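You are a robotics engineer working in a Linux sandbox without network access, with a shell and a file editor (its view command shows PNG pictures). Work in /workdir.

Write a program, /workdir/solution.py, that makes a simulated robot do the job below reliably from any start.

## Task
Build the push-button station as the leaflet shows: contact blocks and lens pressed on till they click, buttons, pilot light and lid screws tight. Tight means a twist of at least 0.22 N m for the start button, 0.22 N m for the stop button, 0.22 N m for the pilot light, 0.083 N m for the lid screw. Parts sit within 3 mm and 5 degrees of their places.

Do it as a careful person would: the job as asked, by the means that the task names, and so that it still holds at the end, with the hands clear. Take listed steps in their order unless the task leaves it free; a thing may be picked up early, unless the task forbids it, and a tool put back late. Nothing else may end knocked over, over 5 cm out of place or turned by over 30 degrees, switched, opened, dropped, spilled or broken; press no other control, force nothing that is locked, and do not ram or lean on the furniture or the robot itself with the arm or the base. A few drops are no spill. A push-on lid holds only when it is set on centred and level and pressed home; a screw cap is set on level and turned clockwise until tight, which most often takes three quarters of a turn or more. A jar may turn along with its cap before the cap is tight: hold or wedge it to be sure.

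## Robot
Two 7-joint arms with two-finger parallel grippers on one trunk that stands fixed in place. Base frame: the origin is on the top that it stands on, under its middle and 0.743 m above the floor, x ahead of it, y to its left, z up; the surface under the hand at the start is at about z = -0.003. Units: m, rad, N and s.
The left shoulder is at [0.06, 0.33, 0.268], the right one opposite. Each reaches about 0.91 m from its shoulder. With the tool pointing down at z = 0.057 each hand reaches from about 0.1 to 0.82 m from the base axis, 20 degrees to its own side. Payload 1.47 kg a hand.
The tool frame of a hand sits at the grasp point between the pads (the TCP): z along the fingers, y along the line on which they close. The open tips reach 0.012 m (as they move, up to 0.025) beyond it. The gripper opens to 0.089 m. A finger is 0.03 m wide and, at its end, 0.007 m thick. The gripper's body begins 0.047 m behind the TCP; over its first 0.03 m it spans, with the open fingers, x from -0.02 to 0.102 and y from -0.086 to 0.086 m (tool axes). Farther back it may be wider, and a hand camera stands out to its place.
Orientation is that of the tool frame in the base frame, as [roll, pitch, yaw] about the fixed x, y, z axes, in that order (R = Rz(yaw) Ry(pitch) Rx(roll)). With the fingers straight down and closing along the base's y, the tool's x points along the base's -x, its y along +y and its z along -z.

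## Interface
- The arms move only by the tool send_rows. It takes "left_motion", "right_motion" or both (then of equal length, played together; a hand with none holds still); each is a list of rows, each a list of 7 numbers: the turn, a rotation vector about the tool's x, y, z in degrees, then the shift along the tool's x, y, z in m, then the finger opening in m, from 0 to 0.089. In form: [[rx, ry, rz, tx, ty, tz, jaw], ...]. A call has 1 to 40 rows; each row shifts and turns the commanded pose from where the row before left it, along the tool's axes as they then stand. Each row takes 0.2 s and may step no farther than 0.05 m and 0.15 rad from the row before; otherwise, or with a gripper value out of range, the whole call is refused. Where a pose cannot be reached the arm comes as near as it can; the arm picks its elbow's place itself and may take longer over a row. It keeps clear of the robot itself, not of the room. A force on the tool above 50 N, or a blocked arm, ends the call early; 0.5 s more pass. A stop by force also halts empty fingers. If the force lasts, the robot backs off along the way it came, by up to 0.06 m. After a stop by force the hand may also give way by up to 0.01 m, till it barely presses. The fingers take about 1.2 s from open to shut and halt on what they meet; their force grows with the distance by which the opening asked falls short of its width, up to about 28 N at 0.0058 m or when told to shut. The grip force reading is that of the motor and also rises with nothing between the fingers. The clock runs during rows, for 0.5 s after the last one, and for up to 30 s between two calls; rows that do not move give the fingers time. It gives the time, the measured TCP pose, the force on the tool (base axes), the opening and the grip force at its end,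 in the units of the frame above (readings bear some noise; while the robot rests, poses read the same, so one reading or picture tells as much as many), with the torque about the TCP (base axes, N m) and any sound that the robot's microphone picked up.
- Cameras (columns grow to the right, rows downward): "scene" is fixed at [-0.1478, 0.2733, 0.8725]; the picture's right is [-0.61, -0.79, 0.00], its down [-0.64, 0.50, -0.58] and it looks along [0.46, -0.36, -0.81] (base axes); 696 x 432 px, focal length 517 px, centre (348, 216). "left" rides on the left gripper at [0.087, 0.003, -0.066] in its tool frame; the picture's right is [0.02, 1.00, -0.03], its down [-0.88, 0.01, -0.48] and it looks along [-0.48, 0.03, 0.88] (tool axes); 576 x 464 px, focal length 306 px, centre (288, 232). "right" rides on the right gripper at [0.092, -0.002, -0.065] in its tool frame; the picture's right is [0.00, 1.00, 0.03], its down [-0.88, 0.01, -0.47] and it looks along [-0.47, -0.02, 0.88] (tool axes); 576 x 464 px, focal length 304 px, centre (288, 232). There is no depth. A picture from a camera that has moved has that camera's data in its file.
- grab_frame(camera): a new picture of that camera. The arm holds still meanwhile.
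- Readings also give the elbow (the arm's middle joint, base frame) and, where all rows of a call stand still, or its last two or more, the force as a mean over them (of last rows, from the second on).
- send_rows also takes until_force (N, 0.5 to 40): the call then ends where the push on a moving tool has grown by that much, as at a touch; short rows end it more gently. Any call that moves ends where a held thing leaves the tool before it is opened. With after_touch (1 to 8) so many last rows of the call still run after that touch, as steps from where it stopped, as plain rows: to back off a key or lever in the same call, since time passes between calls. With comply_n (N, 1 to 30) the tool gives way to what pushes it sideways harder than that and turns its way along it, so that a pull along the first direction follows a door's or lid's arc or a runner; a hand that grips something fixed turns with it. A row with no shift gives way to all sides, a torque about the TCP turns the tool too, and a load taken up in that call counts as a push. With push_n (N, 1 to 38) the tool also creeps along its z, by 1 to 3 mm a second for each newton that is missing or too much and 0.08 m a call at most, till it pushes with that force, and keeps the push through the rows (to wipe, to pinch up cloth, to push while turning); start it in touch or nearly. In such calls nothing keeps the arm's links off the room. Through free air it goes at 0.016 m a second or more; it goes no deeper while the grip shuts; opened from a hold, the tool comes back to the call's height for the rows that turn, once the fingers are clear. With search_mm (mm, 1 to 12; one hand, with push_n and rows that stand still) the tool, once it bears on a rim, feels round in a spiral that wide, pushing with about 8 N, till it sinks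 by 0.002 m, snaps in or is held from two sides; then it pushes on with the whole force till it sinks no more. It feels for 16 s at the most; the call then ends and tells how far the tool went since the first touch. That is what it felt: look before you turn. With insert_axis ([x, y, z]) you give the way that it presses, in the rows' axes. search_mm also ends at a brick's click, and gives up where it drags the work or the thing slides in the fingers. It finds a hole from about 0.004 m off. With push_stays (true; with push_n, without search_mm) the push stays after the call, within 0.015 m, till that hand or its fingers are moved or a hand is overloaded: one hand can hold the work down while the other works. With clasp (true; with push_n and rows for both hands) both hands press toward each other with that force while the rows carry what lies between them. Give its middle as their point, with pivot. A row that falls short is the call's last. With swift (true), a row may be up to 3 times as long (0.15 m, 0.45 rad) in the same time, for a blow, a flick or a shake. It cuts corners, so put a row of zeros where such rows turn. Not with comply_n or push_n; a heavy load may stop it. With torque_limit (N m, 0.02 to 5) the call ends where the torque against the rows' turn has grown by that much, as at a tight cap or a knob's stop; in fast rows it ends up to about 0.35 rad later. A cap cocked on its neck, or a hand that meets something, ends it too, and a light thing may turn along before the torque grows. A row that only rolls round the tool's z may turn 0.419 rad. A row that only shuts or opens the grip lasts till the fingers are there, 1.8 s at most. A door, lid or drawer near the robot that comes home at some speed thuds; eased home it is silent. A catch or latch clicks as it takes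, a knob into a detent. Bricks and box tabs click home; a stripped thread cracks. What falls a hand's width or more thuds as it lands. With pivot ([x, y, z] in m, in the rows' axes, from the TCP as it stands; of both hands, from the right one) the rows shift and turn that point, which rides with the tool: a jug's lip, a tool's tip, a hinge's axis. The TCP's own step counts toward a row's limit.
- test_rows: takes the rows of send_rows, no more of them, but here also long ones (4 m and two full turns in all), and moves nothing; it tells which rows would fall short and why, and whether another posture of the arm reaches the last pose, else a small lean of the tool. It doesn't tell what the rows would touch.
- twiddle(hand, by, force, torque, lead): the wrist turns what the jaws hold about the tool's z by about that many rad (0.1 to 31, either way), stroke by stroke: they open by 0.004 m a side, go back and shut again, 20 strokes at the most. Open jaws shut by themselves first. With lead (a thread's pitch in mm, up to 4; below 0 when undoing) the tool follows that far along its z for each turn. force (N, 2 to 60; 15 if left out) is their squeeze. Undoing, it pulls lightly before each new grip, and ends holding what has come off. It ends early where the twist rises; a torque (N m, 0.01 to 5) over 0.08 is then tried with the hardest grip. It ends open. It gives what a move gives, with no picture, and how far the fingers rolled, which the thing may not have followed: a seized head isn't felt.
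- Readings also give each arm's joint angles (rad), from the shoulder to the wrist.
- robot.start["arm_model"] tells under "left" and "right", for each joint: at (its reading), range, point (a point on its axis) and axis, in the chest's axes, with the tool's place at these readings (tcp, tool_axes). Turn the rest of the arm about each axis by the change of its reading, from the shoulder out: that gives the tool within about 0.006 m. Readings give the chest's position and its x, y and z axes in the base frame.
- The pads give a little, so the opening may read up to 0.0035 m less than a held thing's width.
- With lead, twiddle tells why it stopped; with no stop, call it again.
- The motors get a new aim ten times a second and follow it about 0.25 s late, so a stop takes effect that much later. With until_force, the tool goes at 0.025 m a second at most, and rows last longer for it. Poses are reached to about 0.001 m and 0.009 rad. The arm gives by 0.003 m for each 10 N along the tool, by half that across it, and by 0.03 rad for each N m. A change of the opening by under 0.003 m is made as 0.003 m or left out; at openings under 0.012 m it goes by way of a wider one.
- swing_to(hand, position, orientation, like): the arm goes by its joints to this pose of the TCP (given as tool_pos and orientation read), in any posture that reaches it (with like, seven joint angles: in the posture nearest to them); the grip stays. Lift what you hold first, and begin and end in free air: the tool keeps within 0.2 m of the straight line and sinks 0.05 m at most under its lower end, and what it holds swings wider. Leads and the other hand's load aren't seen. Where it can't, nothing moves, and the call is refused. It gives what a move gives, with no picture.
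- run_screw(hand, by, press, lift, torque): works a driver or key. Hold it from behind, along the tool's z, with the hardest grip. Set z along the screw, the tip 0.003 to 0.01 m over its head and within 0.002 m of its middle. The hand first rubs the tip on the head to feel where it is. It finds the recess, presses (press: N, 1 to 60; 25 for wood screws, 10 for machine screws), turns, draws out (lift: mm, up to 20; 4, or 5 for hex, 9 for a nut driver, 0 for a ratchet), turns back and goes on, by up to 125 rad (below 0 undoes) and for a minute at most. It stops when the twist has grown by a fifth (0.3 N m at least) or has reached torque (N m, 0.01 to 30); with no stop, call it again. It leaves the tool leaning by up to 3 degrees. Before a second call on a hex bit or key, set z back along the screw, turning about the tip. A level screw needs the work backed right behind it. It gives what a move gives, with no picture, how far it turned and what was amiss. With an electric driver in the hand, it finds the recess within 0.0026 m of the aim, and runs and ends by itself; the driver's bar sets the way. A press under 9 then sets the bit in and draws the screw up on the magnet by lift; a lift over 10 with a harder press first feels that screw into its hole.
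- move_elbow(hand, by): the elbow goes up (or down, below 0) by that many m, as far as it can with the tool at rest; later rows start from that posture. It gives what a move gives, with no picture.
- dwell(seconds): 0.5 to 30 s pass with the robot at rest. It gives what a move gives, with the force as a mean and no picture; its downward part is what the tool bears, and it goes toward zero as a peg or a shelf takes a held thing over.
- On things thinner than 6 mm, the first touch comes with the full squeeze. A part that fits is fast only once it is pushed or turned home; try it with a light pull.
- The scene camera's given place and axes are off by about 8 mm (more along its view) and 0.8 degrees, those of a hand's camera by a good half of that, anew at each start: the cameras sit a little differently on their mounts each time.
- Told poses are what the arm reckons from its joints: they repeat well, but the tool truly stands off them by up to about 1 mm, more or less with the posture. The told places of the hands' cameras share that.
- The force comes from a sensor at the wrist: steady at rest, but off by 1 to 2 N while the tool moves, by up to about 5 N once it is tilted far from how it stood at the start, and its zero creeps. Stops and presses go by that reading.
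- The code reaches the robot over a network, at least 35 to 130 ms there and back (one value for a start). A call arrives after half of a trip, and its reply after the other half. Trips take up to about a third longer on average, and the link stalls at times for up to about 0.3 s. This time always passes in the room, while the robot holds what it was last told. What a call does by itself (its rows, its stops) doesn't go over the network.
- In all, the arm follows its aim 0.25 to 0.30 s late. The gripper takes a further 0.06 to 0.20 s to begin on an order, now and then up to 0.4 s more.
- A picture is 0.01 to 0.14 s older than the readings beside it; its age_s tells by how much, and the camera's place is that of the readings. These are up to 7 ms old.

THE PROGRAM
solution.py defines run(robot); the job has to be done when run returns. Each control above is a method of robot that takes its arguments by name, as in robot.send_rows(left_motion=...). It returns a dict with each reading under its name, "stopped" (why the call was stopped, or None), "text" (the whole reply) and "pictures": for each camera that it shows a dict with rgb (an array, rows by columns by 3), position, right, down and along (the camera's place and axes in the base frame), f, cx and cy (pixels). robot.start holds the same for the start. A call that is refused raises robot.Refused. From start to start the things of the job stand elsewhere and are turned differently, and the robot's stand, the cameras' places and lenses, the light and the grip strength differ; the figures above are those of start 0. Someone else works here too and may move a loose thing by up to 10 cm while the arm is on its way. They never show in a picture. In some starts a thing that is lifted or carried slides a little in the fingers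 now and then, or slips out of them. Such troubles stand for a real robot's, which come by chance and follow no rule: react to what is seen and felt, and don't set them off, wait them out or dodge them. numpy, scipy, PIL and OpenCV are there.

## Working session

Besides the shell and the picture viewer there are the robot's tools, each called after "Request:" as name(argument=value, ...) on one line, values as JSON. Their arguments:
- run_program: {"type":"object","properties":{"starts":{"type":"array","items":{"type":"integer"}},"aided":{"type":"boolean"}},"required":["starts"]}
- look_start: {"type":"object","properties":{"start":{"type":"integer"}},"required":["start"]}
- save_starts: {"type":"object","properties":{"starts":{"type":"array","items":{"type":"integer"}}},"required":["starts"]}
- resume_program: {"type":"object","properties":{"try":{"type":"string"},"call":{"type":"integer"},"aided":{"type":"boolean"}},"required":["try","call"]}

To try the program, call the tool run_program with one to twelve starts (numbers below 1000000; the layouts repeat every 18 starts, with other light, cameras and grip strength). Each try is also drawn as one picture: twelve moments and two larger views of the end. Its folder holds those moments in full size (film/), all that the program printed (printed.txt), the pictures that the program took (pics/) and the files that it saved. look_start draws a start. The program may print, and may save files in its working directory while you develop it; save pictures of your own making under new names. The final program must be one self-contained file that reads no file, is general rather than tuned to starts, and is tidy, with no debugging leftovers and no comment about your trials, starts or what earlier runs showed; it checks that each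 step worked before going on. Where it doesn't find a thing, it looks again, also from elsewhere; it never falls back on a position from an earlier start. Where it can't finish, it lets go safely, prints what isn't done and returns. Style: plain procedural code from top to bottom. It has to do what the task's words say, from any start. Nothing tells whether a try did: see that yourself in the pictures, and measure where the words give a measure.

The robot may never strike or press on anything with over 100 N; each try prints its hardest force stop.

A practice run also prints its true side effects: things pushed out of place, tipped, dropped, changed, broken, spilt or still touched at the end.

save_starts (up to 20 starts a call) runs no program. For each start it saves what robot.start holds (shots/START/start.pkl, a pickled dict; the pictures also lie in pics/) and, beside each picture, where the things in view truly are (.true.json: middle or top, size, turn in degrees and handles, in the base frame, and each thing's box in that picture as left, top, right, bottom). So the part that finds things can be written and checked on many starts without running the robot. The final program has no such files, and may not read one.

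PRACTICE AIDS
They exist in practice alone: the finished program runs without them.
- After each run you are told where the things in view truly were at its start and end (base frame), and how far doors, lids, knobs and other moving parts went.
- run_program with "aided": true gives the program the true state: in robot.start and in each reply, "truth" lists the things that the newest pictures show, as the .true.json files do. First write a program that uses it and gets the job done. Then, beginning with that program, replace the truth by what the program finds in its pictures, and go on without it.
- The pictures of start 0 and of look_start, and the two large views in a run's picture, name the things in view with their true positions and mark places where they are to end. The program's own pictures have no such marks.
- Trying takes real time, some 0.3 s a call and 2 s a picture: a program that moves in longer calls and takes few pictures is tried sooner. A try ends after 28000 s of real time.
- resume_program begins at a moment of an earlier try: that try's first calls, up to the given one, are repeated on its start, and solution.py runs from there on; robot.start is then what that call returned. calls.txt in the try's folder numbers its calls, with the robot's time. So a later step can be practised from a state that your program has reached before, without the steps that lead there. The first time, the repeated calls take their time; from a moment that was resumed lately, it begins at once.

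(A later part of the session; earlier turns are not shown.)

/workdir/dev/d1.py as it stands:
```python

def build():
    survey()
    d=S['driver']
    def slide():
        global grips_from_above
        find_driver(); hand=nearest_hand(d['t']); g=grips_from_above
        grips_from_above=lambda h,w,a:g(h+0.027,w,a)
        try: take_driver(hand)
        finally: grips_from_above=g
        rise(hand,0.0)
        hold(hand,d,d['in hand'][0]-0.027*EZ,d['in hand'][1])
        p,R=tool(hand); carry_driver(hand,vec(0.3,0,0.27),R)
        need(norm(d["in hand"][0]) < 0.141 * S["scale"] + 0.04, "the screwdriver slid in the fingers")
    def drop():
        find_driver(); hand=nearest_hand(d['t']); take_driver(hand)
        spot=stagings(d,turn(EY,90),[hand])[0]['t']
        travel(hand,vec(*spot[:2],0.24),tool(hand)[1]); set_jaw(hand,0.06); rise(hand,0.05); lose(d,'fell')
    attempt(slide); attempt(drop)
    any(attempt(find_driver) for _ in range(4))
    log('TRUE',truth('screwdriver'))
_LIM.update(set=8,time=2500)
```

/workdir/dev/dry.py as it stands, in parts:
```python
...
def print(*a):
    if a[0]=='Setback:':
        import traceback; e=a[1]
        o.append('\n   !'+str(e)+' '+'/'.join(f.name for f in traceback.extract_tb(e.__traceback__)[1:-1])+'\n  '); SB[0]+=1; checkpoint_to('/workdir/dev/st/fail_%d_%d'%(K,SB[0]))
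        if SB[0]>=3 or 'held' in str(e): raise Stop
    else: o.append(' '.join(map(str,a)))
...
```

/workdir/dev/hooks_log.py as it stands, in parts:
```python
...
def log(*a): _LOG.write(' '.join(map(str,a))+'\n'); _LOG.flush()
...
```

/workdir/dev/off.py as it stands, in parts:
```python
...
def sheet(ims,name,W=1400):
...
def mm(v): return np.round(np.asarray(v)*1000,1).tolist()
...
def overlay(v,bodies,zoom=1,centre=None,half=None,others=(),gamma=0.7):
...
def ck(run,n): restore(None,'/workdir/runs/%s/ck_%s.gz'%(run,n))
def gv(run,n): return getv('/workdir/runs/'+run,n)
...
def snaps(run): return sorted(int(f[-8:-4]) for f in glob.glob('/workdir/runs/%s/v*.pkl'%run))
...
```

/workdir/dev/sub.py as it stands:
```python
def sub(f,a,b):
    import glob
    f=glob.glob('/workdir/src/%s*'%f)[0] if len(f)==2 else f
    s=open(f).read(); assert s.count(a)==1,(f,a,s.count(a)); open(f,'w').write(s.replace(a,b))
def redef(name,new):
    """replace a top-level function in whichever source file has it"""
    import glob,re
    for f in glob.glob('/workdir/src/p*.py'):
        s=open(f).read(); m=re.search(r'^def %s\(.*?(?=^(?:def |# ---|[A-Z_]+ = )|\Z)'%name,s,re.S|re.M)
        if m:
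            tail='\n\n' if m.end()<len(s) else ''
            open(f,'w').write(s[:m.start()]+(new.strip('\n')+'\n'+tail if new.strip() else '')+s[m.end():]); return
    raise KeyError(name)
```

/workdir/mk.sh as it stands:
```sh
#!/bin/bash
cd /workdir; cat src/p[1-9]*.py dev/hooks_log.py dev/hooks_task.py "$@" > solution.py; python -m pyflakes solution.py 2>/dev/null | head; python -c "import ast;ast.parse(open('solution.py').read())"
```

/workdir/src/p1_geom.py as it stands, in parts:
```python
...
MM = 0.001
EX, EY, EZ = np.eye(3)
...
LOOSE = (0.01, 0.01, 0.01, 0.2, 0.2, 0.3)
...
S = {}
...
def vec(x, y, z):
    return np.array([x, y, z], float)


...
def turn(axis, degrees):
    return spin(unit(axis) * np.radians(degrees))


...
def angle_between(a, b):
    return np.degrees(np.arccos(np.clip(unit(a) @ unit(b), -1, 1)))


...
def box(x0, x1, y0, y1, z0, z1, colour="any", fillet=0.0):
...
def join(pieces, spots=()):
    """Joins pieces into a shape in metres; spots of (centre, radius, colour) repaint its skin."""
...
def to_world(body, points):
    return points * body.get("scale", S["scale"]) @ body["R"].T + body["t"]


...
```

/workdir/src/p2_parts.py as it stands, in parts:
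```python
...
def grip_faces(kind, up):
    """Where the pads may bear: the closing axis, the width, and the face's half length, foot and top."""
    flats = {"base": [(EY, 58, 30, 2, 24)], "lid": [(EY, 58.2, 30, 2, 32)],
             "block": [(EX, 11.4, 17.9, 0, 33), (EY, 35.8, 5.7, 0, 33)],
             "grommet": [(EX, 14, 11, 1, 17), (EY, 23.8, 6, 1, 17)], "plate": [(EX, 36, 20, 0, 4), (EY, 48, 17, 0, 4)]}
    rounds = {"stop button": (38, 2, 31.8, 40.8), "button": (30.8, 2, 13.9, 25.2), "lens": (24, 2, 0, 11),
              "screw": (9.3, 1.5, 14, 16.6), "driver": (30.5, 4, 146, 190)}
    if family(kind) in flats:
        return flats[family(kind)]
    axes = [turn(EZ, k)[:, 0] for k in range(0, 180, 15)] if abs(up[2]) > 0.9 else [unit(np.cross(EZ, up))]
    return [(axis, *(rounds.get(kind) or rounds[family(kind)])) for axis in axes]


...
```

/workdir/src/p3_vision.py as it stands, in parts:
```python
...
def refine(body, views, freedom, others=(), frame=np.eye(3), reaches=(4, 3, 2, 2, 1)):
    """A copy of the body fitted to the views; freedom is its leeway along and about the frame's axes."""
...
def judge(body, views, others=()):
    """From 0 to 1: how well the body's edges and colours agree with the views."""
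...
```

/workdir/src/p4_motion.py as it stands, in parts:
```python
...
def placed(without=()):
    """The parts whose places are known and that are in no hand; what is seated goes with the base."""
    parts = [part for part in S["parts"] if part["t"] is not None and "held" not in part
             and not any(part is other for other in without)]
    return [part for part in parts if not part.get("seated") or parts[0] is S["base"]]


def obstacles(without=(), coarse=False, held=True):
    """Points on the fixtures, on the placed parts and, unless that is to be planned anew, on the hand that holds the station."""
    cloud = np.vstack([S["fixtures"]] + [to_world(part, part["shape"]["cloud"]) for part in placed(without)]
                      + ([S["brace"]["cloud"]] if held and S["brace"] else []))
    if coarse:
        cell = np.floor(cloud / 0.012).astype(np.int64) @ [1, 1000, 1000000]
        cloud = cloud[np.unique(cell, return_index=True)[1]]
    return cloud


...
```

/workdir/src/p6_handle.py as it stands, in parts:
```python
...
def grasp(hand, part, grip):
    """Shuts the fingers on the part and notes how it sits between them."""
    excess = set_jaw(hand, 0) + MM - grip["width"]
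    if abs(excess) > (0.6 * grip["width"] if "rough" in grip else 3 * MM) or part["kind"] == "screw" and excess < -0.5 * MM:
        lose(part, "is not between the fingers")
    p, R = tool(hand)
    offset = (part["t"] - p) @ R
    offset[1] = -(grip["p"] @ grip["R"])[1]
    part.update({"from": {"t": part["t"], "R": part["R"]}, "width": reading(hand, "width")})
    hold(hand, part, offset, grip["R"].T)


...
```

```bash
cd /workdir; cat > /tmp/e2.py <<'E'
exec(open('dev/sub.py').read())
sub('p2','"driver": (30.5, 4, 146, 190)','"driver": (32.5, 4, 146, 190)')
sub('p6','''    if abs(excess) > (0.6 * grip["width"] if "rough" in grip else 3 * MM) or part["kind"] == "screw" and excess < -0.5 * MM:''',
'''    leeway = 0.6 * grip["width"] if "rough" in grip else 8 * MM if part is S["driver"] else 3 * MM
    if abs(excess) > leeway or part["kind"] == "screw" and excess < -0.5 * MM:''')
sub('p4','''    """Points on the fixtures, on the placed parts and, unless that is to be planned anew, on the hand that holds the station."""
    cloud = np.vstack([S["fixtures"]] + [to_world(part, part["shape"]["cloud"]) for part in placed(without)]
''','''    """Points on the fixtures, on the placed parts and, unless that is to be planned anew, on the hand that holds the station.
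    The screwdriver's place in its stand stays barred while it is in no hand."""
    driver, bodies = S["driver"], placed(without)
    if "stand" in S and "held" not in driver and not any(part is driver for part in without):
        bodies.append({**driver, **S["stand"]})
    cloud = np.vstack([S["fixtures"]] + [to_world(body, body["shape"]["cloud"]) for body in bodies]
''')
E
python /tmp/e2.py; ./mk.sh dev/d1.py
```

```text
(no output)
```

Request:
run_program(starts=[1,8,9,15], aided=true)

```text
start 1: the program ran to its end; ended at 541 s after 318 calls; force stops 0; side effects: none; picture: runs/051_start1/film.png
truly, at the start (base frame, m): button box base middle [0.315, 0.086, 0.025], turned -82.0 degrees; cable grommet middle [0.171, -0.004, 0.005], turned -8.0 degrees; blanking grommet middle [0.109, 0.25, 0.005], turned 166.0 degrees; button box lid middle [0.165, 0.499, 0.015], turned 175.0 degrees; green legend plate middle [0.115, 0.042, -0.002], turned 178.0 degrees; red legend plate middle [0.199, 0.2, -0.002], turned -40.0 degrees; white legend plate middle [0.126, -0.091, -0.002], turned -2.0 degrees; green contact block middle [0.106, 0.173, 0.002], turned 90.0 degrees; green contact block middle [0.479, 0.354, 0.002], turned -168.0 degrees; red contact block middle [0.274, 0.344, 0.002], turned 141.0 degrees; red contact block middle [0.449, 0.128, 0.002], turned 69.0 degrees; white contact block middle [0.226, 0.398, 0.002], turned -26.0 degrees; blue contact block middle [0.39, 0.352, 0.002], turned 162.0 degrees; start button middle [0.204, 0.115, 0.012], turned -74.0 degrees; stop button middle [0.42, -0.005, 0.014], turned 174.0 degrees; pilot light middle [0.36, 0.274, 0.013], turned -61.0 degrees
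truly, at the end (base frame, m): button box base middle [0.315, 0.086, 0.025], turned -82.0 degrees; cable grommet middle [0.171, -0.004, 0.005], turned -8.0 degrees; blanking grommet middle [0.109, 0.25, 0.005], turned 166.0 degrees; button box lid middle [0.165, 0.499, 0.015], turned 175.0 degrees; green legend plate middle [0.115, 0.042, -0.002], turned 178.0 degrees; red legend plate middle [0.199, 0.2, -0.002], turned -40.0 degrees; white legend plate middle [0.126, -0.091, -0.002], turned -2.0 degrees; green contact block middle [0.106, 0.173, 0.002], turned 90.0 degrees; green contact block middle [0.479, 0.354, 0.002], turned -168.0 degrees; red contact block middle [0.274, 0.344, 0.002], turned 141.0 degrees; red contact block middle [0.449, 0.128, 0.002], turned 69.0 degrees; white contact block middle [0.226, 0.398, 0.002], turned -26.0 degrees; blue contact block middle [0.39, 0.352, 0.002], turned 162.0 degrees; start button middle [0.204, 0.115, 0.012], turned -74.0 degrees; stop button middle [0.42, -0.005, 0.014], turned 174.0 degrees; pilot light middle [0.36, 0.274, 0.013], turned -61.0 degrees
[113] Setback: the screwdriver slid in the fingers
[195] Setback: the screwdriver was not found
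[255] Setback: the screwdriver was not found
[318] Not done: green block, green block, red block, red block, white block, blue block, black grommet, white grommet, lid, green plate, red plate, white plate, start button, pilot button, stop button, screw, screw, lens

start 8: the program ran to its end; ended at 332 s after 151 calls; force stops 0; side effects: none; picture: runs/051_start8/film.png
truly, at the start (base frame, m): button box base middle [0.314, -0.189, 0.026], turned -76.0 degrees; cable grommet middle [0.402, 0.221, 0.006], turned 126.0 degrees; blanking grommet middle [0.47, -0.052, 0.006], turned 109.0 degrees; button box lid middle [0.41, 0.079, 0.016], turned -84.0 degrees; green legend plate middle [0.477, -0.295, -0.001], turned 107.0 degrees; red legend plate middle [0.407, -0.244, -0.001], turned -69.0 degrees; white legend plate middle [0.373, -0.409, -0.001], turned 128.0 degrees; red contact block middle [0.075, -0.165, 0.003], turned 149.0 degrees; red contact block middle [0.469, -0.131, 0.003], turned 23.0 degrees; white contact block middle [0.101, 0.077, 0.003], turned -47.0 degrees; blue contact block middle [0.396, -0.182, 0.003], turned -103.0 degrees; start button middle [0.366, -0.485, 0.014], turned 20.0 degrees; stop button middle [0.539, -0.455, 0.015], turned -44.0 degrees; pilot light middle [0.217, -0.341, 0.014], turned 176.0 degrees; amber lens middle [0.167, -0.247, 0.004], turned 51.0 degrees; lid screw middle [0.143, -0.577, 0.0], turned -82.0 degrees
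truly, at the end (base frame, m): button box base middle [0.314, -0.189, 0.026], turned -76.0 degrees; cable grommet middle [0.402, 0.221, 0.006], turned 126.0 degrees; blanking grommet middle [0.47, -0.052, 0.006], turned 109.0 degrees; button box lid middle [0.41, 0.079, 0.016], turned -84.0 degrees; green legend plate middle [0.477, -0.295, -0.001], turned 107.0 degrees; red legend plate middle [0.407, -0.244, -0.001], turned -69.0 degrees; white legend plate middle [0.373, -0.409, -0.001], turned 128.0 degrees; green contact block middle [0.296, -0.004, 0.003], turned -142.0 degrees; red contact block middle [0.075, -0.165, 0.003], turned 149.0 degrees; red contact block middle [0.469, -0.131, 0.003], turned 23.0 degrees; white contact block middle [0.101, 0.077, 0.003], turned -47.0 degrees; blue contact block middle [0.396, -0.182, 0.003], turned -103.0 degrees; start button middle [0.366, -0.485, 0.014], turned 20.0 degrees; stop button middle [0.539, -0.455, 0.015], turned -44.0 degrees; pilot light middle [0.217, -0.341, 0.014], turned 176.0 degrees; amber lens middle [0.167, -0.247, 0.004], turned 51.0 degrees
[76] Setback: the screwdriver slid in the fingers
[101] Setback: the driver fell
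[149] Not done: green block, green block, red block, red block, white block, blue block, black grommet, white grommet, lid, green plate, red plate, white plate, start button, pilot button, stop button, screw, screw, lens

start 9: the program ran to its end; ended at 459 s after 250 calls; force stops 0; side effects: none; picture: runs/051_start9/film.png
truly, at the start (base frame, m): button box base middle [0.157, -0.123, 0.023], turned -86.0 degrees; cable grommet middle [0.303, -0.077, 0.004], turned -21.0 degrees; blanking grommet middle [0.2, -0.295, 0.004], turned -155.0 degrees; button box lid middle [0.404, 0.086, 0.014], turned 99.0 degrees; green legend plate middle [0.484, -0.414, -0.003], turned 38.0 degrees; red legend plate middle [0.438, -0.237, -0.003], turned 50.0 degrees; white legend plate middle [0.195, -0.378, -0.003], turned 180.0 degrees; green contact block middle [0.389, 0.288, 0.001], turned -135.0 degrees; green contact block middle [0.178, 0.087, 0.001], turned 87.0 degrees; red contact block middle [0.476, -0.098, 0.001], turned -94.0 degrees; red contact block middle [0.066, 0.156, 0.001], turned -51.0 degrees; white contact block middle [0.486, 0.043, 0.001], turned -128.0 degrees; blue contact block middle [0.275, 0.021, 0.001], turned 71.0 degrees; start button middle [0.352, -0.451, 0.011], turned 150.0 degrees; stop button middle [0.386, -0.125, 0.013], turned 138.0 degrees; pilot light middle [0.45, -0.147, 0.012], turned 44.0 degrees
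truly, at the end (base frame, m): button box base middle [0.157, -0.123, 0.023], turned -86.0 degrees; cable grommet middle [0.303, -0.077, 0.004], turned -21.0 degrees; blanking grommet middle [0.2, -0.295, 0.004], turned -155.0 degrees; button box lid middle [0.404, 0.086, 0.014], turned 99.0 degrees; green legend plate middle [0.484, -0.414, -0.003], turned 38.0 degrees; red legend plate middle [0.438, -0.237, -0.003], turned 50.0 degrees; white legend plate middle [0.195, -0.378, -0.003], turned 180.0 degrees; green contact block middle [0.389, 0.288, 0.001], turned -135.0 degrees; green contact block middle [0.178, 0.087, 0.001], turned 87.0 degrees; red contact block middle [0.476, -0.098, 0.001], turned -94.0 degrees; red contact block middle [0.066, 0.156, 0.001], turned -51.0 degrees; white contact block middle [0.486, 0.043, 0.001], turned -128.0 degrees; blue contact block middle [0.275, 0.021, 0.001], turned 71.0 degrees; start button middle [0.352, -0.451, 0.011], turned 150.0 degrees; stop button middle [0.386, -0.125, 0.013], turned 138.0 degrees; pilot light middle [0.45, -0.147, 0.012], turned 44.0 degrees
[108] Setback: the screwdriver slid in the fingers
[136] Setback: the driver fell
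[250] Not done: green block, green block, red block, red block, white block, blue block, black grommet, white grommet, lid, green plate, red plate, white plate, start button, pilot button, stop button, screw, screw, lens

start 15: the program ran to its end; ended at 1025 s after 668 calls; force stops 0; side effects: none; picture: runs/051_start15/film.png
truly, at the start (base frame, m): button box base middle [0.173, 0.149, 0.023], turned 87.0 degrees; cable grommet middle [0.328, 0.292, 0.005], turned 45.0 degrees; blanking grommet middle [0.083, 0.19, 0.005], turned 147.0 degrees; button box lid middle [0.382, 0.049, 0.014], turned -54.0 degrees; green legend plate middle [0.461, -0.14, -0.002], turned -53.0 degrees; red legend plate middle [0.221, -0.096, -0.002], turned -3.0 degrees; white legend plate middle [0.275, -0.345, -0.002], turned 73.0 degrees; green contact block middle [0.377, 0.272, 0.002], turned 22.0 degrees; green contact block middle [0.475, 0.2, 0.002], turned -154.0 degrees; red contact block middle [0.353, 0.395, 0.002], turned 132.0 degrees; red contact block middle [0.412, 0.213, 0.002], turned 105.0 degrees; white contact block middle [0.506, 0.364, 0.002], turned -59.0 degrees; blue contact block middle [0.169, 0.004, 0.002], turned -116.0 degrees; start button middle [0.46, -0.279, 0.012], turned -67.0 degrees; stop button middle [0.386, -0.128, 0.013], turned -69.0 degrees; pilot light middle [0.361, -0.244, 0.012], turned -167.0 degrees
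truly, at the end (base frame, m): button box base middle [0.173, 0.149, 0.023], turned 87.0 degrees; cable grommet middle [0.328, 0.292, 0.005], turned 45.0 degrees; blanking grommet middle [0.083, 0.19, 0.005], turned 147.0 degrees; button box lid middle [0.382, 0.049, 0.014], turned -54.0 degrees; green legend plate middle [0.461, -0.14, -0.002], turned -53.0 degrees; red legend plate middle [0.221, -0.096, -0.002], turned -3.0 degrees; white legend plate middle [0.275, -0.345, -0.002], turned 73.0 degrees; green contact block middle [0.377, 0.272, 0.002], turned 22.0 degrees; green contact block middle [0.475, 0.2, 0.002], turned -154.0 degrees; red contact block middle [0.353, 0.395, 0.002], turned 132.0 degrees; red contact block middle [0.412, 0.213, 0.002], turned 105.0 degrees; white contact block middle [0.506, 0.364, 0.002], turned -59.0 degrees; blue contact block middle [0.169, 0.004, 0.002], turned -116.0 degrees; start button middle [0.46, -0.279, 0.012], turned -67.0 degrees; stop button middle [0.386, -0.128, 0.013], turned -69.0 degrees; pilot light middle [0.361, -0.244, 0.012], turned -167.0 degrees
[116] Setback: the screwdriver slid in the fingers
[140] Setback: the driver fell
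[286] Setback: the screwdriver did not go into its stand
[410] Setback: the screwdriver did not go into its stand
[534] Setback: the screwdriver did not go into its stand
[658] Setback: the screwdriver did not go into its stand
[668] Not done: green block, green block, red block, red block, white block, blue block, black grommet, white grommet, lid, green plate, red plate, white plate, start button, pilot button, stop button, screw, screw, lens
```

```bash
cd /workdir; cat > ll.sh <<'E'
#!/bin/bash
# ll.sh run pattern from to [grep -v pattern]
n=$(grep -n "$2" /workdir/runs/$1/log.txt | head -1 | cut -d: -f1); sed -n "$((n+$3)),$((n+$4))p" /workdir/runs/$1/log.txt | sed -E 's/ T \[[^]]*\]//; s/, /,/g; s/ q \[[^]]*\]//; s/send_rows/sr/; s/\{.position[^}]*\}//; s/ [0-9.]+\/[0-9]+ / /; s/\{\} //; s/.until_force.: /uf/; s/stopped in row ([0-9]+) \([a-z ]*\):/@\1/' | grep -v "${5:-NOTHING}" | cut -c1-${W:-150}
E
chmod +x ll.sh; ./ll.sh 051_start1 "slid in the" -9 26; echo; ./ll.sh 051_start15 "take driver" 0 30
```

```text
106 swing_to r 0  [361.3,-261.5,290.9] F [0.1,-0.3,0.2] w 0.0883 g 0.0
107 sr r 1 [361.8,-261.5,291.4] F [0.2,-0.2,0.3] w 0.0597 g 0.2
108 sr r 22 {uf5} [355.6,-267.5,203.4] F [0.3,-0.3,0.1] w 0.0597 g 0.2
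109 sr r 1 [356.1,-267.6,203.8] F [0.6,-2.0,0.6] w 0.0321 g 28.1
110 sr r 8 [361.7,-261.3,291.1] F [0.1,-0.3,-1.0] w 0.0321 g 28.1
111 sr r 1 [361.6,-261.4,290.7] F [0.1,-0.3,-0.9] w 0.0321 g 27.4
112 swing_to r 0  [299.3,1.0,308.8] F [0.2,-0.5,-0.9] w 0.0321 g 28.2
113 snap right 267
   # inhand driver [-1.0,0.1,28.3] [-0.1,-0.2,-0.1] 0.67
!! Setback: the screwdriver slid in the fingers
CHECKPOINT 113
== drop  cpu 86
114 sr r 1 [300.2,0.2,310.1] F [0.2,-0.4,-0.8] w 0.0321 g 28.0
115 swing_to r 0  [344.2,-278.5,333.3] F [0.2,-0.4,-0.9] w 0.0321 g 27.6
116 snap right 272
   # inhand driver [0.3,0.1,-0.3] [-0.1,-0.2,-0.0] 0.68
117 sr r 2 [344.1,-278.6,292.6] F [0.6,-0.1,-1.0] w 0.0321 g 27.3
118 sr r 23 {uf6} [344.5,-279.3,271.7] F [0.5,-0.1,0.4] w 0.0321 g 27.4 @8 TOUCH
119 sr r 2 [343.6,-278.4,292.7] F [0.2,-0.3,-1.0] w 0.0321 g 27.6
120 sr r 1 [342.7,-277.6,293.5] F [0.1,-0.2,-1.0] w 0.0321 g 27.8
121 sr r 23 {uf6} [343.1,-277.7,278.0] F [0.0,-0.2,0.3] w 0.0321 g 27.3 @6 TOUCH
122 sr r 2 [342.1,-277.9,293.4] F [0.0,-0.2,-0.9] w 0.0321 g 27.7
123 sr r 1 [343.5,-280.8,293.2] F [0.0,-0.3,-0.9] w 0.0321 g 27.1
124 sr r 23 {uf6} [344.4,-280.6,278.2] F [0.0,0.0,0.6] w 0.0321 g 27.4 @6 TOUCH
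125 sr r 2 [342.9,-281.5,292.6] F [0.2,-0.2,-0.7] w 0.0321 g 28.0
126 sr r 1 [345.8,-276.7,293.5] F [0.3,-0.3,-0.9] w 0.0321 g 28.0
127 sr r 23 {uf6} [346.4,-277.5,271.7] F [1.1,-0.1,0.3] w 0.0321 g 28.2 @8 TOUCH
128 sr r 2 [344.1,-277.1,292.9] F [0.2,-0.4,-0.9] w 0.0321 g 28.1
129 sr r 1 [340.9,-278.8,292.7] F [0.2,-0.4,-1.1] w 0.0321 g 28.1
130 sr r 23 {uf6} [341.4,-278.9,278.0] F [0.0,-0.2,0.4] w 0.0321 g 27.6 @6 TOUCH
131 sr r 2 [340.7,-279.6,293.4] F [-0.1,-0.2,-0.7] w 0.0321 g 27.3
132 sr r 1 [345.4,-280.8,293.0] F [0.0,-0.3,-0.8] w 0.0321 g 27.2
133 sr r 23 {uf6} [346.5,-280.3,277.9] F [0.3,-0.2,0.4] w 0.0321 g 27.9 @6 TOUCH
134 sr r 2 [345.7,-280.5,293.9] F [0.2,-0.2,-0.8] w 0.0321 g 27.6
135 sr r 2 [341.9,-276.1,333.0] F [0.1,-0.2,-1.0] w 0.0321 g 28.0
136 snap right 290

   # take driver 4.2 right [536.8,-518.9,11.7] grip [-15.9,0.0,167.6] w 32.4 lean 0 0 to [536.0,-389.8,12.7]
160 swing_to r 0  [601.9,-522.7,92.8] F [0.9,-0.5,0.3] w 0.0605 g 0.0
161 sr r 1 [601.7,-522.4,92.5] F [0.7,-0.4,0.1] w 0.0444 g 0.0
162 snap right 326
   # refit driver [-1.1,3.4,0.9] -1.1 0.44
163 sr r 1 {uf7} [600.6,-522.3,73.4] F [0.6,-0.5,0.4] w 0.0444 g 0.1
164 sr r 5 {uf7.0} [601.2,-522.4,32.7] F [0.7,-0.5,0.2] w 0.0444 g 0.1
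165 sr r 5 {uf4.0} [600.9,-522.1,29.1] F [0.6,-0.7,0.4] w 0.0444 g 0.0
166 sr r 1 [600.9,-522.6,29.4] F [0.0,-0.4,0.6] w 0.0336 g 27.9
167 sr r 3 [600.2,-523.0,79.9] F [0.9,-0.7,0.1] w 0.0336 g 27.9
168 sr r 1 [600.8,-522.0,85.7] F [0.4,-0.5,-0.7] w 0.0336 g 27.7
169 swing_to r 0  [379.4,-461.0,340.7] F [0.8,-0.3,-0.7] w 0.0336 g 27.6
170 swing_to r 0  [536.1,-557.8,86.5] F [0.6,-0.4,-0.4] w 0.0336 g 28.0
171 sr r 1 [535.8,-557.3,68.4] F [0.8,-0.4,-0.5] w 0.0336 g 27.9
172 snap right 338
   # inhand driver [2.6,-0.3,-1.0] [-0.1,0.3,-0.0] 0.36
173 sr r 4 {uf7.0} [535.9,-559.9,30.4] F [0.5,-0.7,-0.4] w 0.0336 g 28.4
174 sr r 7 {uf4.0} [536.6,-560.1,29.3] F [0.4,0.0,0.8] w 0.0336 g 27.9 @5 TOUCH
175 sr r 1 [536.6,-560.1,29.3] F [0.5,-0.4,0.2] w 0.0423 g 0.0
176 sr r 3 [535.9,-559.5,89.9] F [0.4,-0.2,0.3] w 0.0423 g 0.1
177 snap right 346
   # refit driver [0.4,-2.3,0.0] -0.5 0.42
   # plancpu 0.5
   # take driver 0.71 right [536.4,-494.1,12.7] grip [-12.0,0.0,169.7] w 32.4 lean 10 82 to 140
178 sr r 2 [536.5,-560.9,89.3] F [0.0,-0.8,0.3] w 0.0423 g 0.1
179 sr r 1 [536.4,-560.8,89.2] F [0.0,-0.8,0.4] w 0.0423 g 0.0
180 snap right 349
   # refit driver [-0.7,-0.5,0.0] 0.2 0.46
181 sr r 1 {uf7} [535.3,-561.7,69.6] F [0.2,-0.8,0.2] w 0.0423 g 0.0
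182 sr r 5 {uf7.0} [535.6,-562.0,28.8] F [0.3,-0.6,0.1] w 0.0423 g 0.1
183 sr r 5 {uf4.0} [535.6,-561.7,25.4] F [0.1,-0.4,0.6] w 0.0423 g 0.1
```

```bash
cd /workdir; W=110 ./ll.sh 051_start1 "slid in the" 27 62 "sr r [123] \[" ; echo; W=110 ./ll.sh 051_start15 "take driver" 31 80 "sr r [123] \[\|snap"; python dev/sv.py 2>&1 | tail -1; cat dev/sv.py
```

```text
   # inhand driver [-0.8,-0.1,-1.4] [-0.1,-1.3,-0.0] 0.66
138 sr r 23 {uf6} [343.0,-276.3,271.6] F [0.4,-0.4,0.3] w 0.0321 g 28.0 @8 TOUCH
141 sr r 23 {uf6} [341.0,-283.0,278.1] F [0.0,-0.1,0.5] w 0.0321 g 27.8 @6 TOUCH
144 sr r 23 {uf6} [346.7,-278.1,204.1] F [-0.4,-0.3,4.2] w 0.0321 g 28.0
145 snap right 300
   # inhand driver [0.1,-0.0,0.2] [0.1,0.2,0.0] 0.51
147 sr r 7 [346.0,-277.5,292.4] F [0.1,-0.3,0.0] w 0.0572 g 0.0
148 sr r 5 [436.0,-258.0,230.6] F [0.5,-0.6,0.2] w 0.0572 g 0.0
149 snap right 304
150 swing_to r 0  [321.0,-190.9,229.7] F [0.4,0.0,0.0] w 0.0567 g 0.0
151 snap right 305
153 swing_to r 0  [319.7,-354.3,314.6] F [-0.1,-0.2,-0.3] w 0.0572 g 0.0
155 snap right 308
156 swing_to r 0  [422.5,-87.4,310.6] F [0.4,-0.3,0.1] w 0.0572 g 0.1
157 snap right 311
158 swing_to r 0  [237.8,-121.3,309.8] F [0.8,-0.8,0.2] w 0.0572 g 0.1
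159 snap right 314
160 swing_to r 0  [399.2,-434.5,323.2] F [0.4,-0.1,0.1] w 0.0572 g 0.0
161 swing_to r 0  [135.7,-763.3,347.7] F [0.5,-0.1,-0.2] w 0.0572 g 0.0
162 swing_to l 0  [431.9,658.2,315.7] F [-0.3,-0.7,0.9] w 0.0888 g 0.0
163 snap left 317
164 swing_to l 0  [191.6,666.2,315.7] F [0.0,-1.5,1.0] w 0.0888 g 0.0
165 snap left 318
166 swing_to l 0  [405.4,466.6,314.7] F [0.0,-1.3,0.6] w 0.0888 g 0.0
167 snap left 320
168 swing_to l 0  [183.3,547.7,315.1] F [0.7,-1.1,0.6] w 0.0888 g 0.0
169 snap left 322
170 swing_to l 0  [397.2,309.2,315.4] F [0.2,-1.3,0.5] w 0.0888 g 0.0

187 swing_to r 0  [369.6,-352.2,294.5] F [-0.7,-1.7,-0.8] w 0.0336 g 28.3
   # inhand driver [0.9,0.5,-0.3] [0.1,-0.8,0.3] 0.37
190 sr r 22 {uf6} [368.8,-350.6,240.9] F [-0.5,-1.5,0.3] w 0.0336 g 27.8 @6 TOUCH
193 sr r 22 {uf6} [367.5,-350.0,241.2] F [-0.4,-1.6,0.5] w 0.0336 g 28.1 @6 TOUCH
196 sr r 22 {uf6} [369.4,-352.8,241.0] F [-0.3,-1.5,0.5] w 0.0336 g 28.1 @6 TOUCH
199 sr r 22 {uf6} [370.5,-349.1,241.0] F [-0.2,-1.9,0.2] w 0.0336 g 27.6 @6 TOUCH
202 sr r 22 {uf6} [366.2,-351.1,241.2] F [-0.6,-1.7,0.7] w 0.0336 g 27.9 @6 TOUCH
205 sr r 22 {uf6} [371.1,-352.2,240.9] F [-0.3,-1.6,0.6] w 0.0336 g 28.6 @6 TOUCH
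   # inhand driver [2.0,-0.4,-0.7] [-0.2,-0.0,0.0] 0.4
210 sr r 22 {uf6} [366.9,-347.5,240.9] F [-0.5,-1.5,0.8] w 0.0336 g 27.7 @6 TOUCH
213 sr r 22 {uf6} [365.5,-353.4,241.0] F [-0.3,-2.2,0.3] w 0.0336 g 27.3 @7 TOUCH
216 sr r 22 {uf6} [371.7,-349.5,240.7] F [-0.8,-1.7,0.2] w 0.0336 g 28.0 @7 TOUCH
219 sr r 22 {uf6} [363.8,-349.5,241.0] F [-0.3,-1.4,0.6] w 0.0336 g 28.4 @6 TOUCH
222 sr r 22 {uf6} [369.7,-354.2,240.9] F [-0.2,-1.3,0.8] w 0.0336 g 28.1 @7 TOUCH
225 sr r 22 {uf6} [368.9,-346.0,240.9] F [-0.7,-1.4,0.4] w 0.0336 g 27.7 @6 TOUCH
   # inhand driver [-0.0,0.2,-1.5] [-0.0,1.3,-0.1] 0.4
230 sr r 22 {uf6} [363.8,-352.9,240.6] F [-0.2,-1.8,1.0] w 0.0336 g 27.7 @6 TOUCH
IndexError: list index out of range
exec(open('/workdir/dev/off.py').read())
# sv.py RUN from to [scale] : sheet of raw views
run=sys.argv[1]; ck_at(run,max(int(sys.argv[2]),cks(run)[0])); sc=float(sys.argv[4]) if len(sys.argv)>4 else 0.8
ims=[]
for n in snaps(run):
    if int(sys.argv[2])<=n<=int(sys.argv[3]):
        im=overlay(gv(run,n),[],sc); cv2.putText(im,str(n),(5,20),0,0.6,(255,255,0),2); ims.append(im)
sheet(ims,'a')
```

```bash
cd /workdir; export OMP_NUM_THREADS=1 OPENBLAS_NUM_THREADS=1; cat > dev/x2.py <<'E'
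exec(open('/workdir/dev/off.py').read())
r='051_start1'; ck(r,113); ims=[]
sn=snaps(r)
for ns in ([n for n in sn if n<106][-3:],[149,151,155]):
    views=[gv(r,n) for n in ns]; foot=vec(*S['handles'][0][:2],S['table'])
    stand = [{"shape": join([box(-18, 18, -18, 18, -9, 70)]), "R": np.eye(3), "t": foot}]
    fits = [refine({**S["driver"], "R": turn(EZ, yaw), "t": foot + 7 * MM * EZ}, views, LOOSE, stand, reaches=(16, 12, 8, 6, 4, 3, 2, 2)) for yaw in range(0, 180, 45)]
    print(ns,mm(foot),[(round(judge(f,views,stand),2),mm(f['t']),round(angle_between(f['R'][:,2],EZ),1)) for f in fits])
    f=max(fits,key=lambda f:judge(f,views,stand)); print([round(judge(f,[v],stand),2) for v in views])
    ims+=[overlay(v,[f],0.8) for v in views]
sheet(ims,'a')
E
python dev/x2.py; grep -c snap runs/051_start1/log.txt; grep -n "^==\|^!!" runs/051_start1/log.txt | head; sed -n 60,100p dev/off.py | grep -n "^def"; grep -n "def judge" -A32 src/p3_vision.py
```

```text
[99, 101, 105] [350.1, -272.6, -5.2] [(np.float64(0.54), [342.8, -279.8, 3.2], np.float64(5.2)), (np.float64(0.53), [342.8, -279.7, 3.2], np.float64(5.2)), (np.float64(0.52), [342.9, -279.6, 3.0], np.float64(5.0)), (np.float64(0.51), [343.0, -279.4, 2.9], np.float64(5.1))]
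[np.float64(0.59), np.float64(0.45), np.float64(0.6)]
[149, 151, 155] [350.1, -272.6, -5.2] [(np.float64(0.16), [351.0, -274.7, 3.4], np.float64(2.2)), (np.float64(0.13), [348.1, -275.7, 3.0], np.float64(0.7)), (np.float64(0.11), [350.0, -275.6, 3.1], np.float64(1.2)), (np.float64(0.11), [345.9, -275.0, 3.6], np.float64(1.2))]
[np.float64(0.29), np.float64(0.08), np.float64(0.1)]
103
44:== calibrate  cpu 7
122:== slide  cpu 82
142:!! Setback: the screwdriver slid in the fingers
144:== drop  cpu 86
230:!! Setback: the screwdriver was not found
232:== find_driver  cpu 90
293:!! Setback: the screwdriver was not found
295:== find_driver  cpu 95
359:== park  cpu 99
362:!! Not done: green block, green block, red block, red block, white block, blue block, black grommet, white grommet, lid, green plate, red plate, white plate, start button, pilot button, stop button, screw, screw, lens
8:def log(*a): pass
9:def ck(run,n): restore(None,'/workdir/runs/%s/ck_%s.gz'%(run,n))
10:def gv(run,n): return getv('/workdir/runs/'+run,n)
11:def plan_pic(vs=None,z=1):
21:def snaps(run): return sorted(int(f[-8:-4]) for f in glob.glob('/workdir/runs/%s/v*.pkl'%run))
22:def cks(run): return sorted(int(f.split('ck_')[1][:-3]) for f in glob.glob('/workdir/runs/%s/ck_*.gz'%run))
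23:def ck_at(run,n): ck(run,max(k for k in cks(run) if k<=n))
24:def track(run,name,a=0,b=99999):
31:def part_of(kind,i=0): return [p for p in S['parts'] if p['kind']==kind][i]
32:def true_body(run,n,kind,near=None):
37:def layout(k):
201:def judge(body, views, others=()):
202-    """From 0 to 1: how well the body's edges and colours agree with the views."""
203-    marks = [0.0]
204-    for view in views:
205-        weight = edge_terms(body, view, 3, others)[2]
206-        colour = colour_scores(view, skin_samples(body, view, others), np.zeros((1, 3)))[0]
207-        marks.append(weight.sum() / (len(weight) + 3) * colour)
208-    return sum(marks) / max(len(views), 1)
209-
210-
211-def surround(body, views, colour):
212-    """The share of a thin band round the body's outline that shows this colour."""
213-    shares = []
214-    for view in views:
215-        mask = np.zeros(view["rgb"].shape[:2], np.uint8)
216-        pixels = np.clip(project(view, to_world(body, body["shape"]["cloud"])), -999, 1999)
217-        cv2.fillConvexPoly(mask, cv2.convexHull(np.int32(pixels + 0.5)), 1)
218-        band = paint(view)[cv2.dilate(mask, disc(7)) > cv2.dilate(mask, disc(4))]
219-        shares.append(np.sum(band & bit(colour) > 0) / (np.sum(band > 0) + 1))
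220-    return np.mean(shares)
221-
222-
223-def best_shift(body, views, shifts, blur, others=()):
224-    """The shift after which the body agrees best with the views, and how well."""
225-    score = np.zeros(len(shifts))
226-    for view in views:
227-        points, _, normal = edge_samples(body, view, others, most=120)
228-        colour = colour_scores(view, skin_samples(body, view, others, 80), shifts)
229-        score += (edge_scores(view, points, normal, shifts, blur) + 0.3) * colour
230-    return shifts[score.argmax()], score.max()
231-
232-
233-def rough_mount(hand, views):
```

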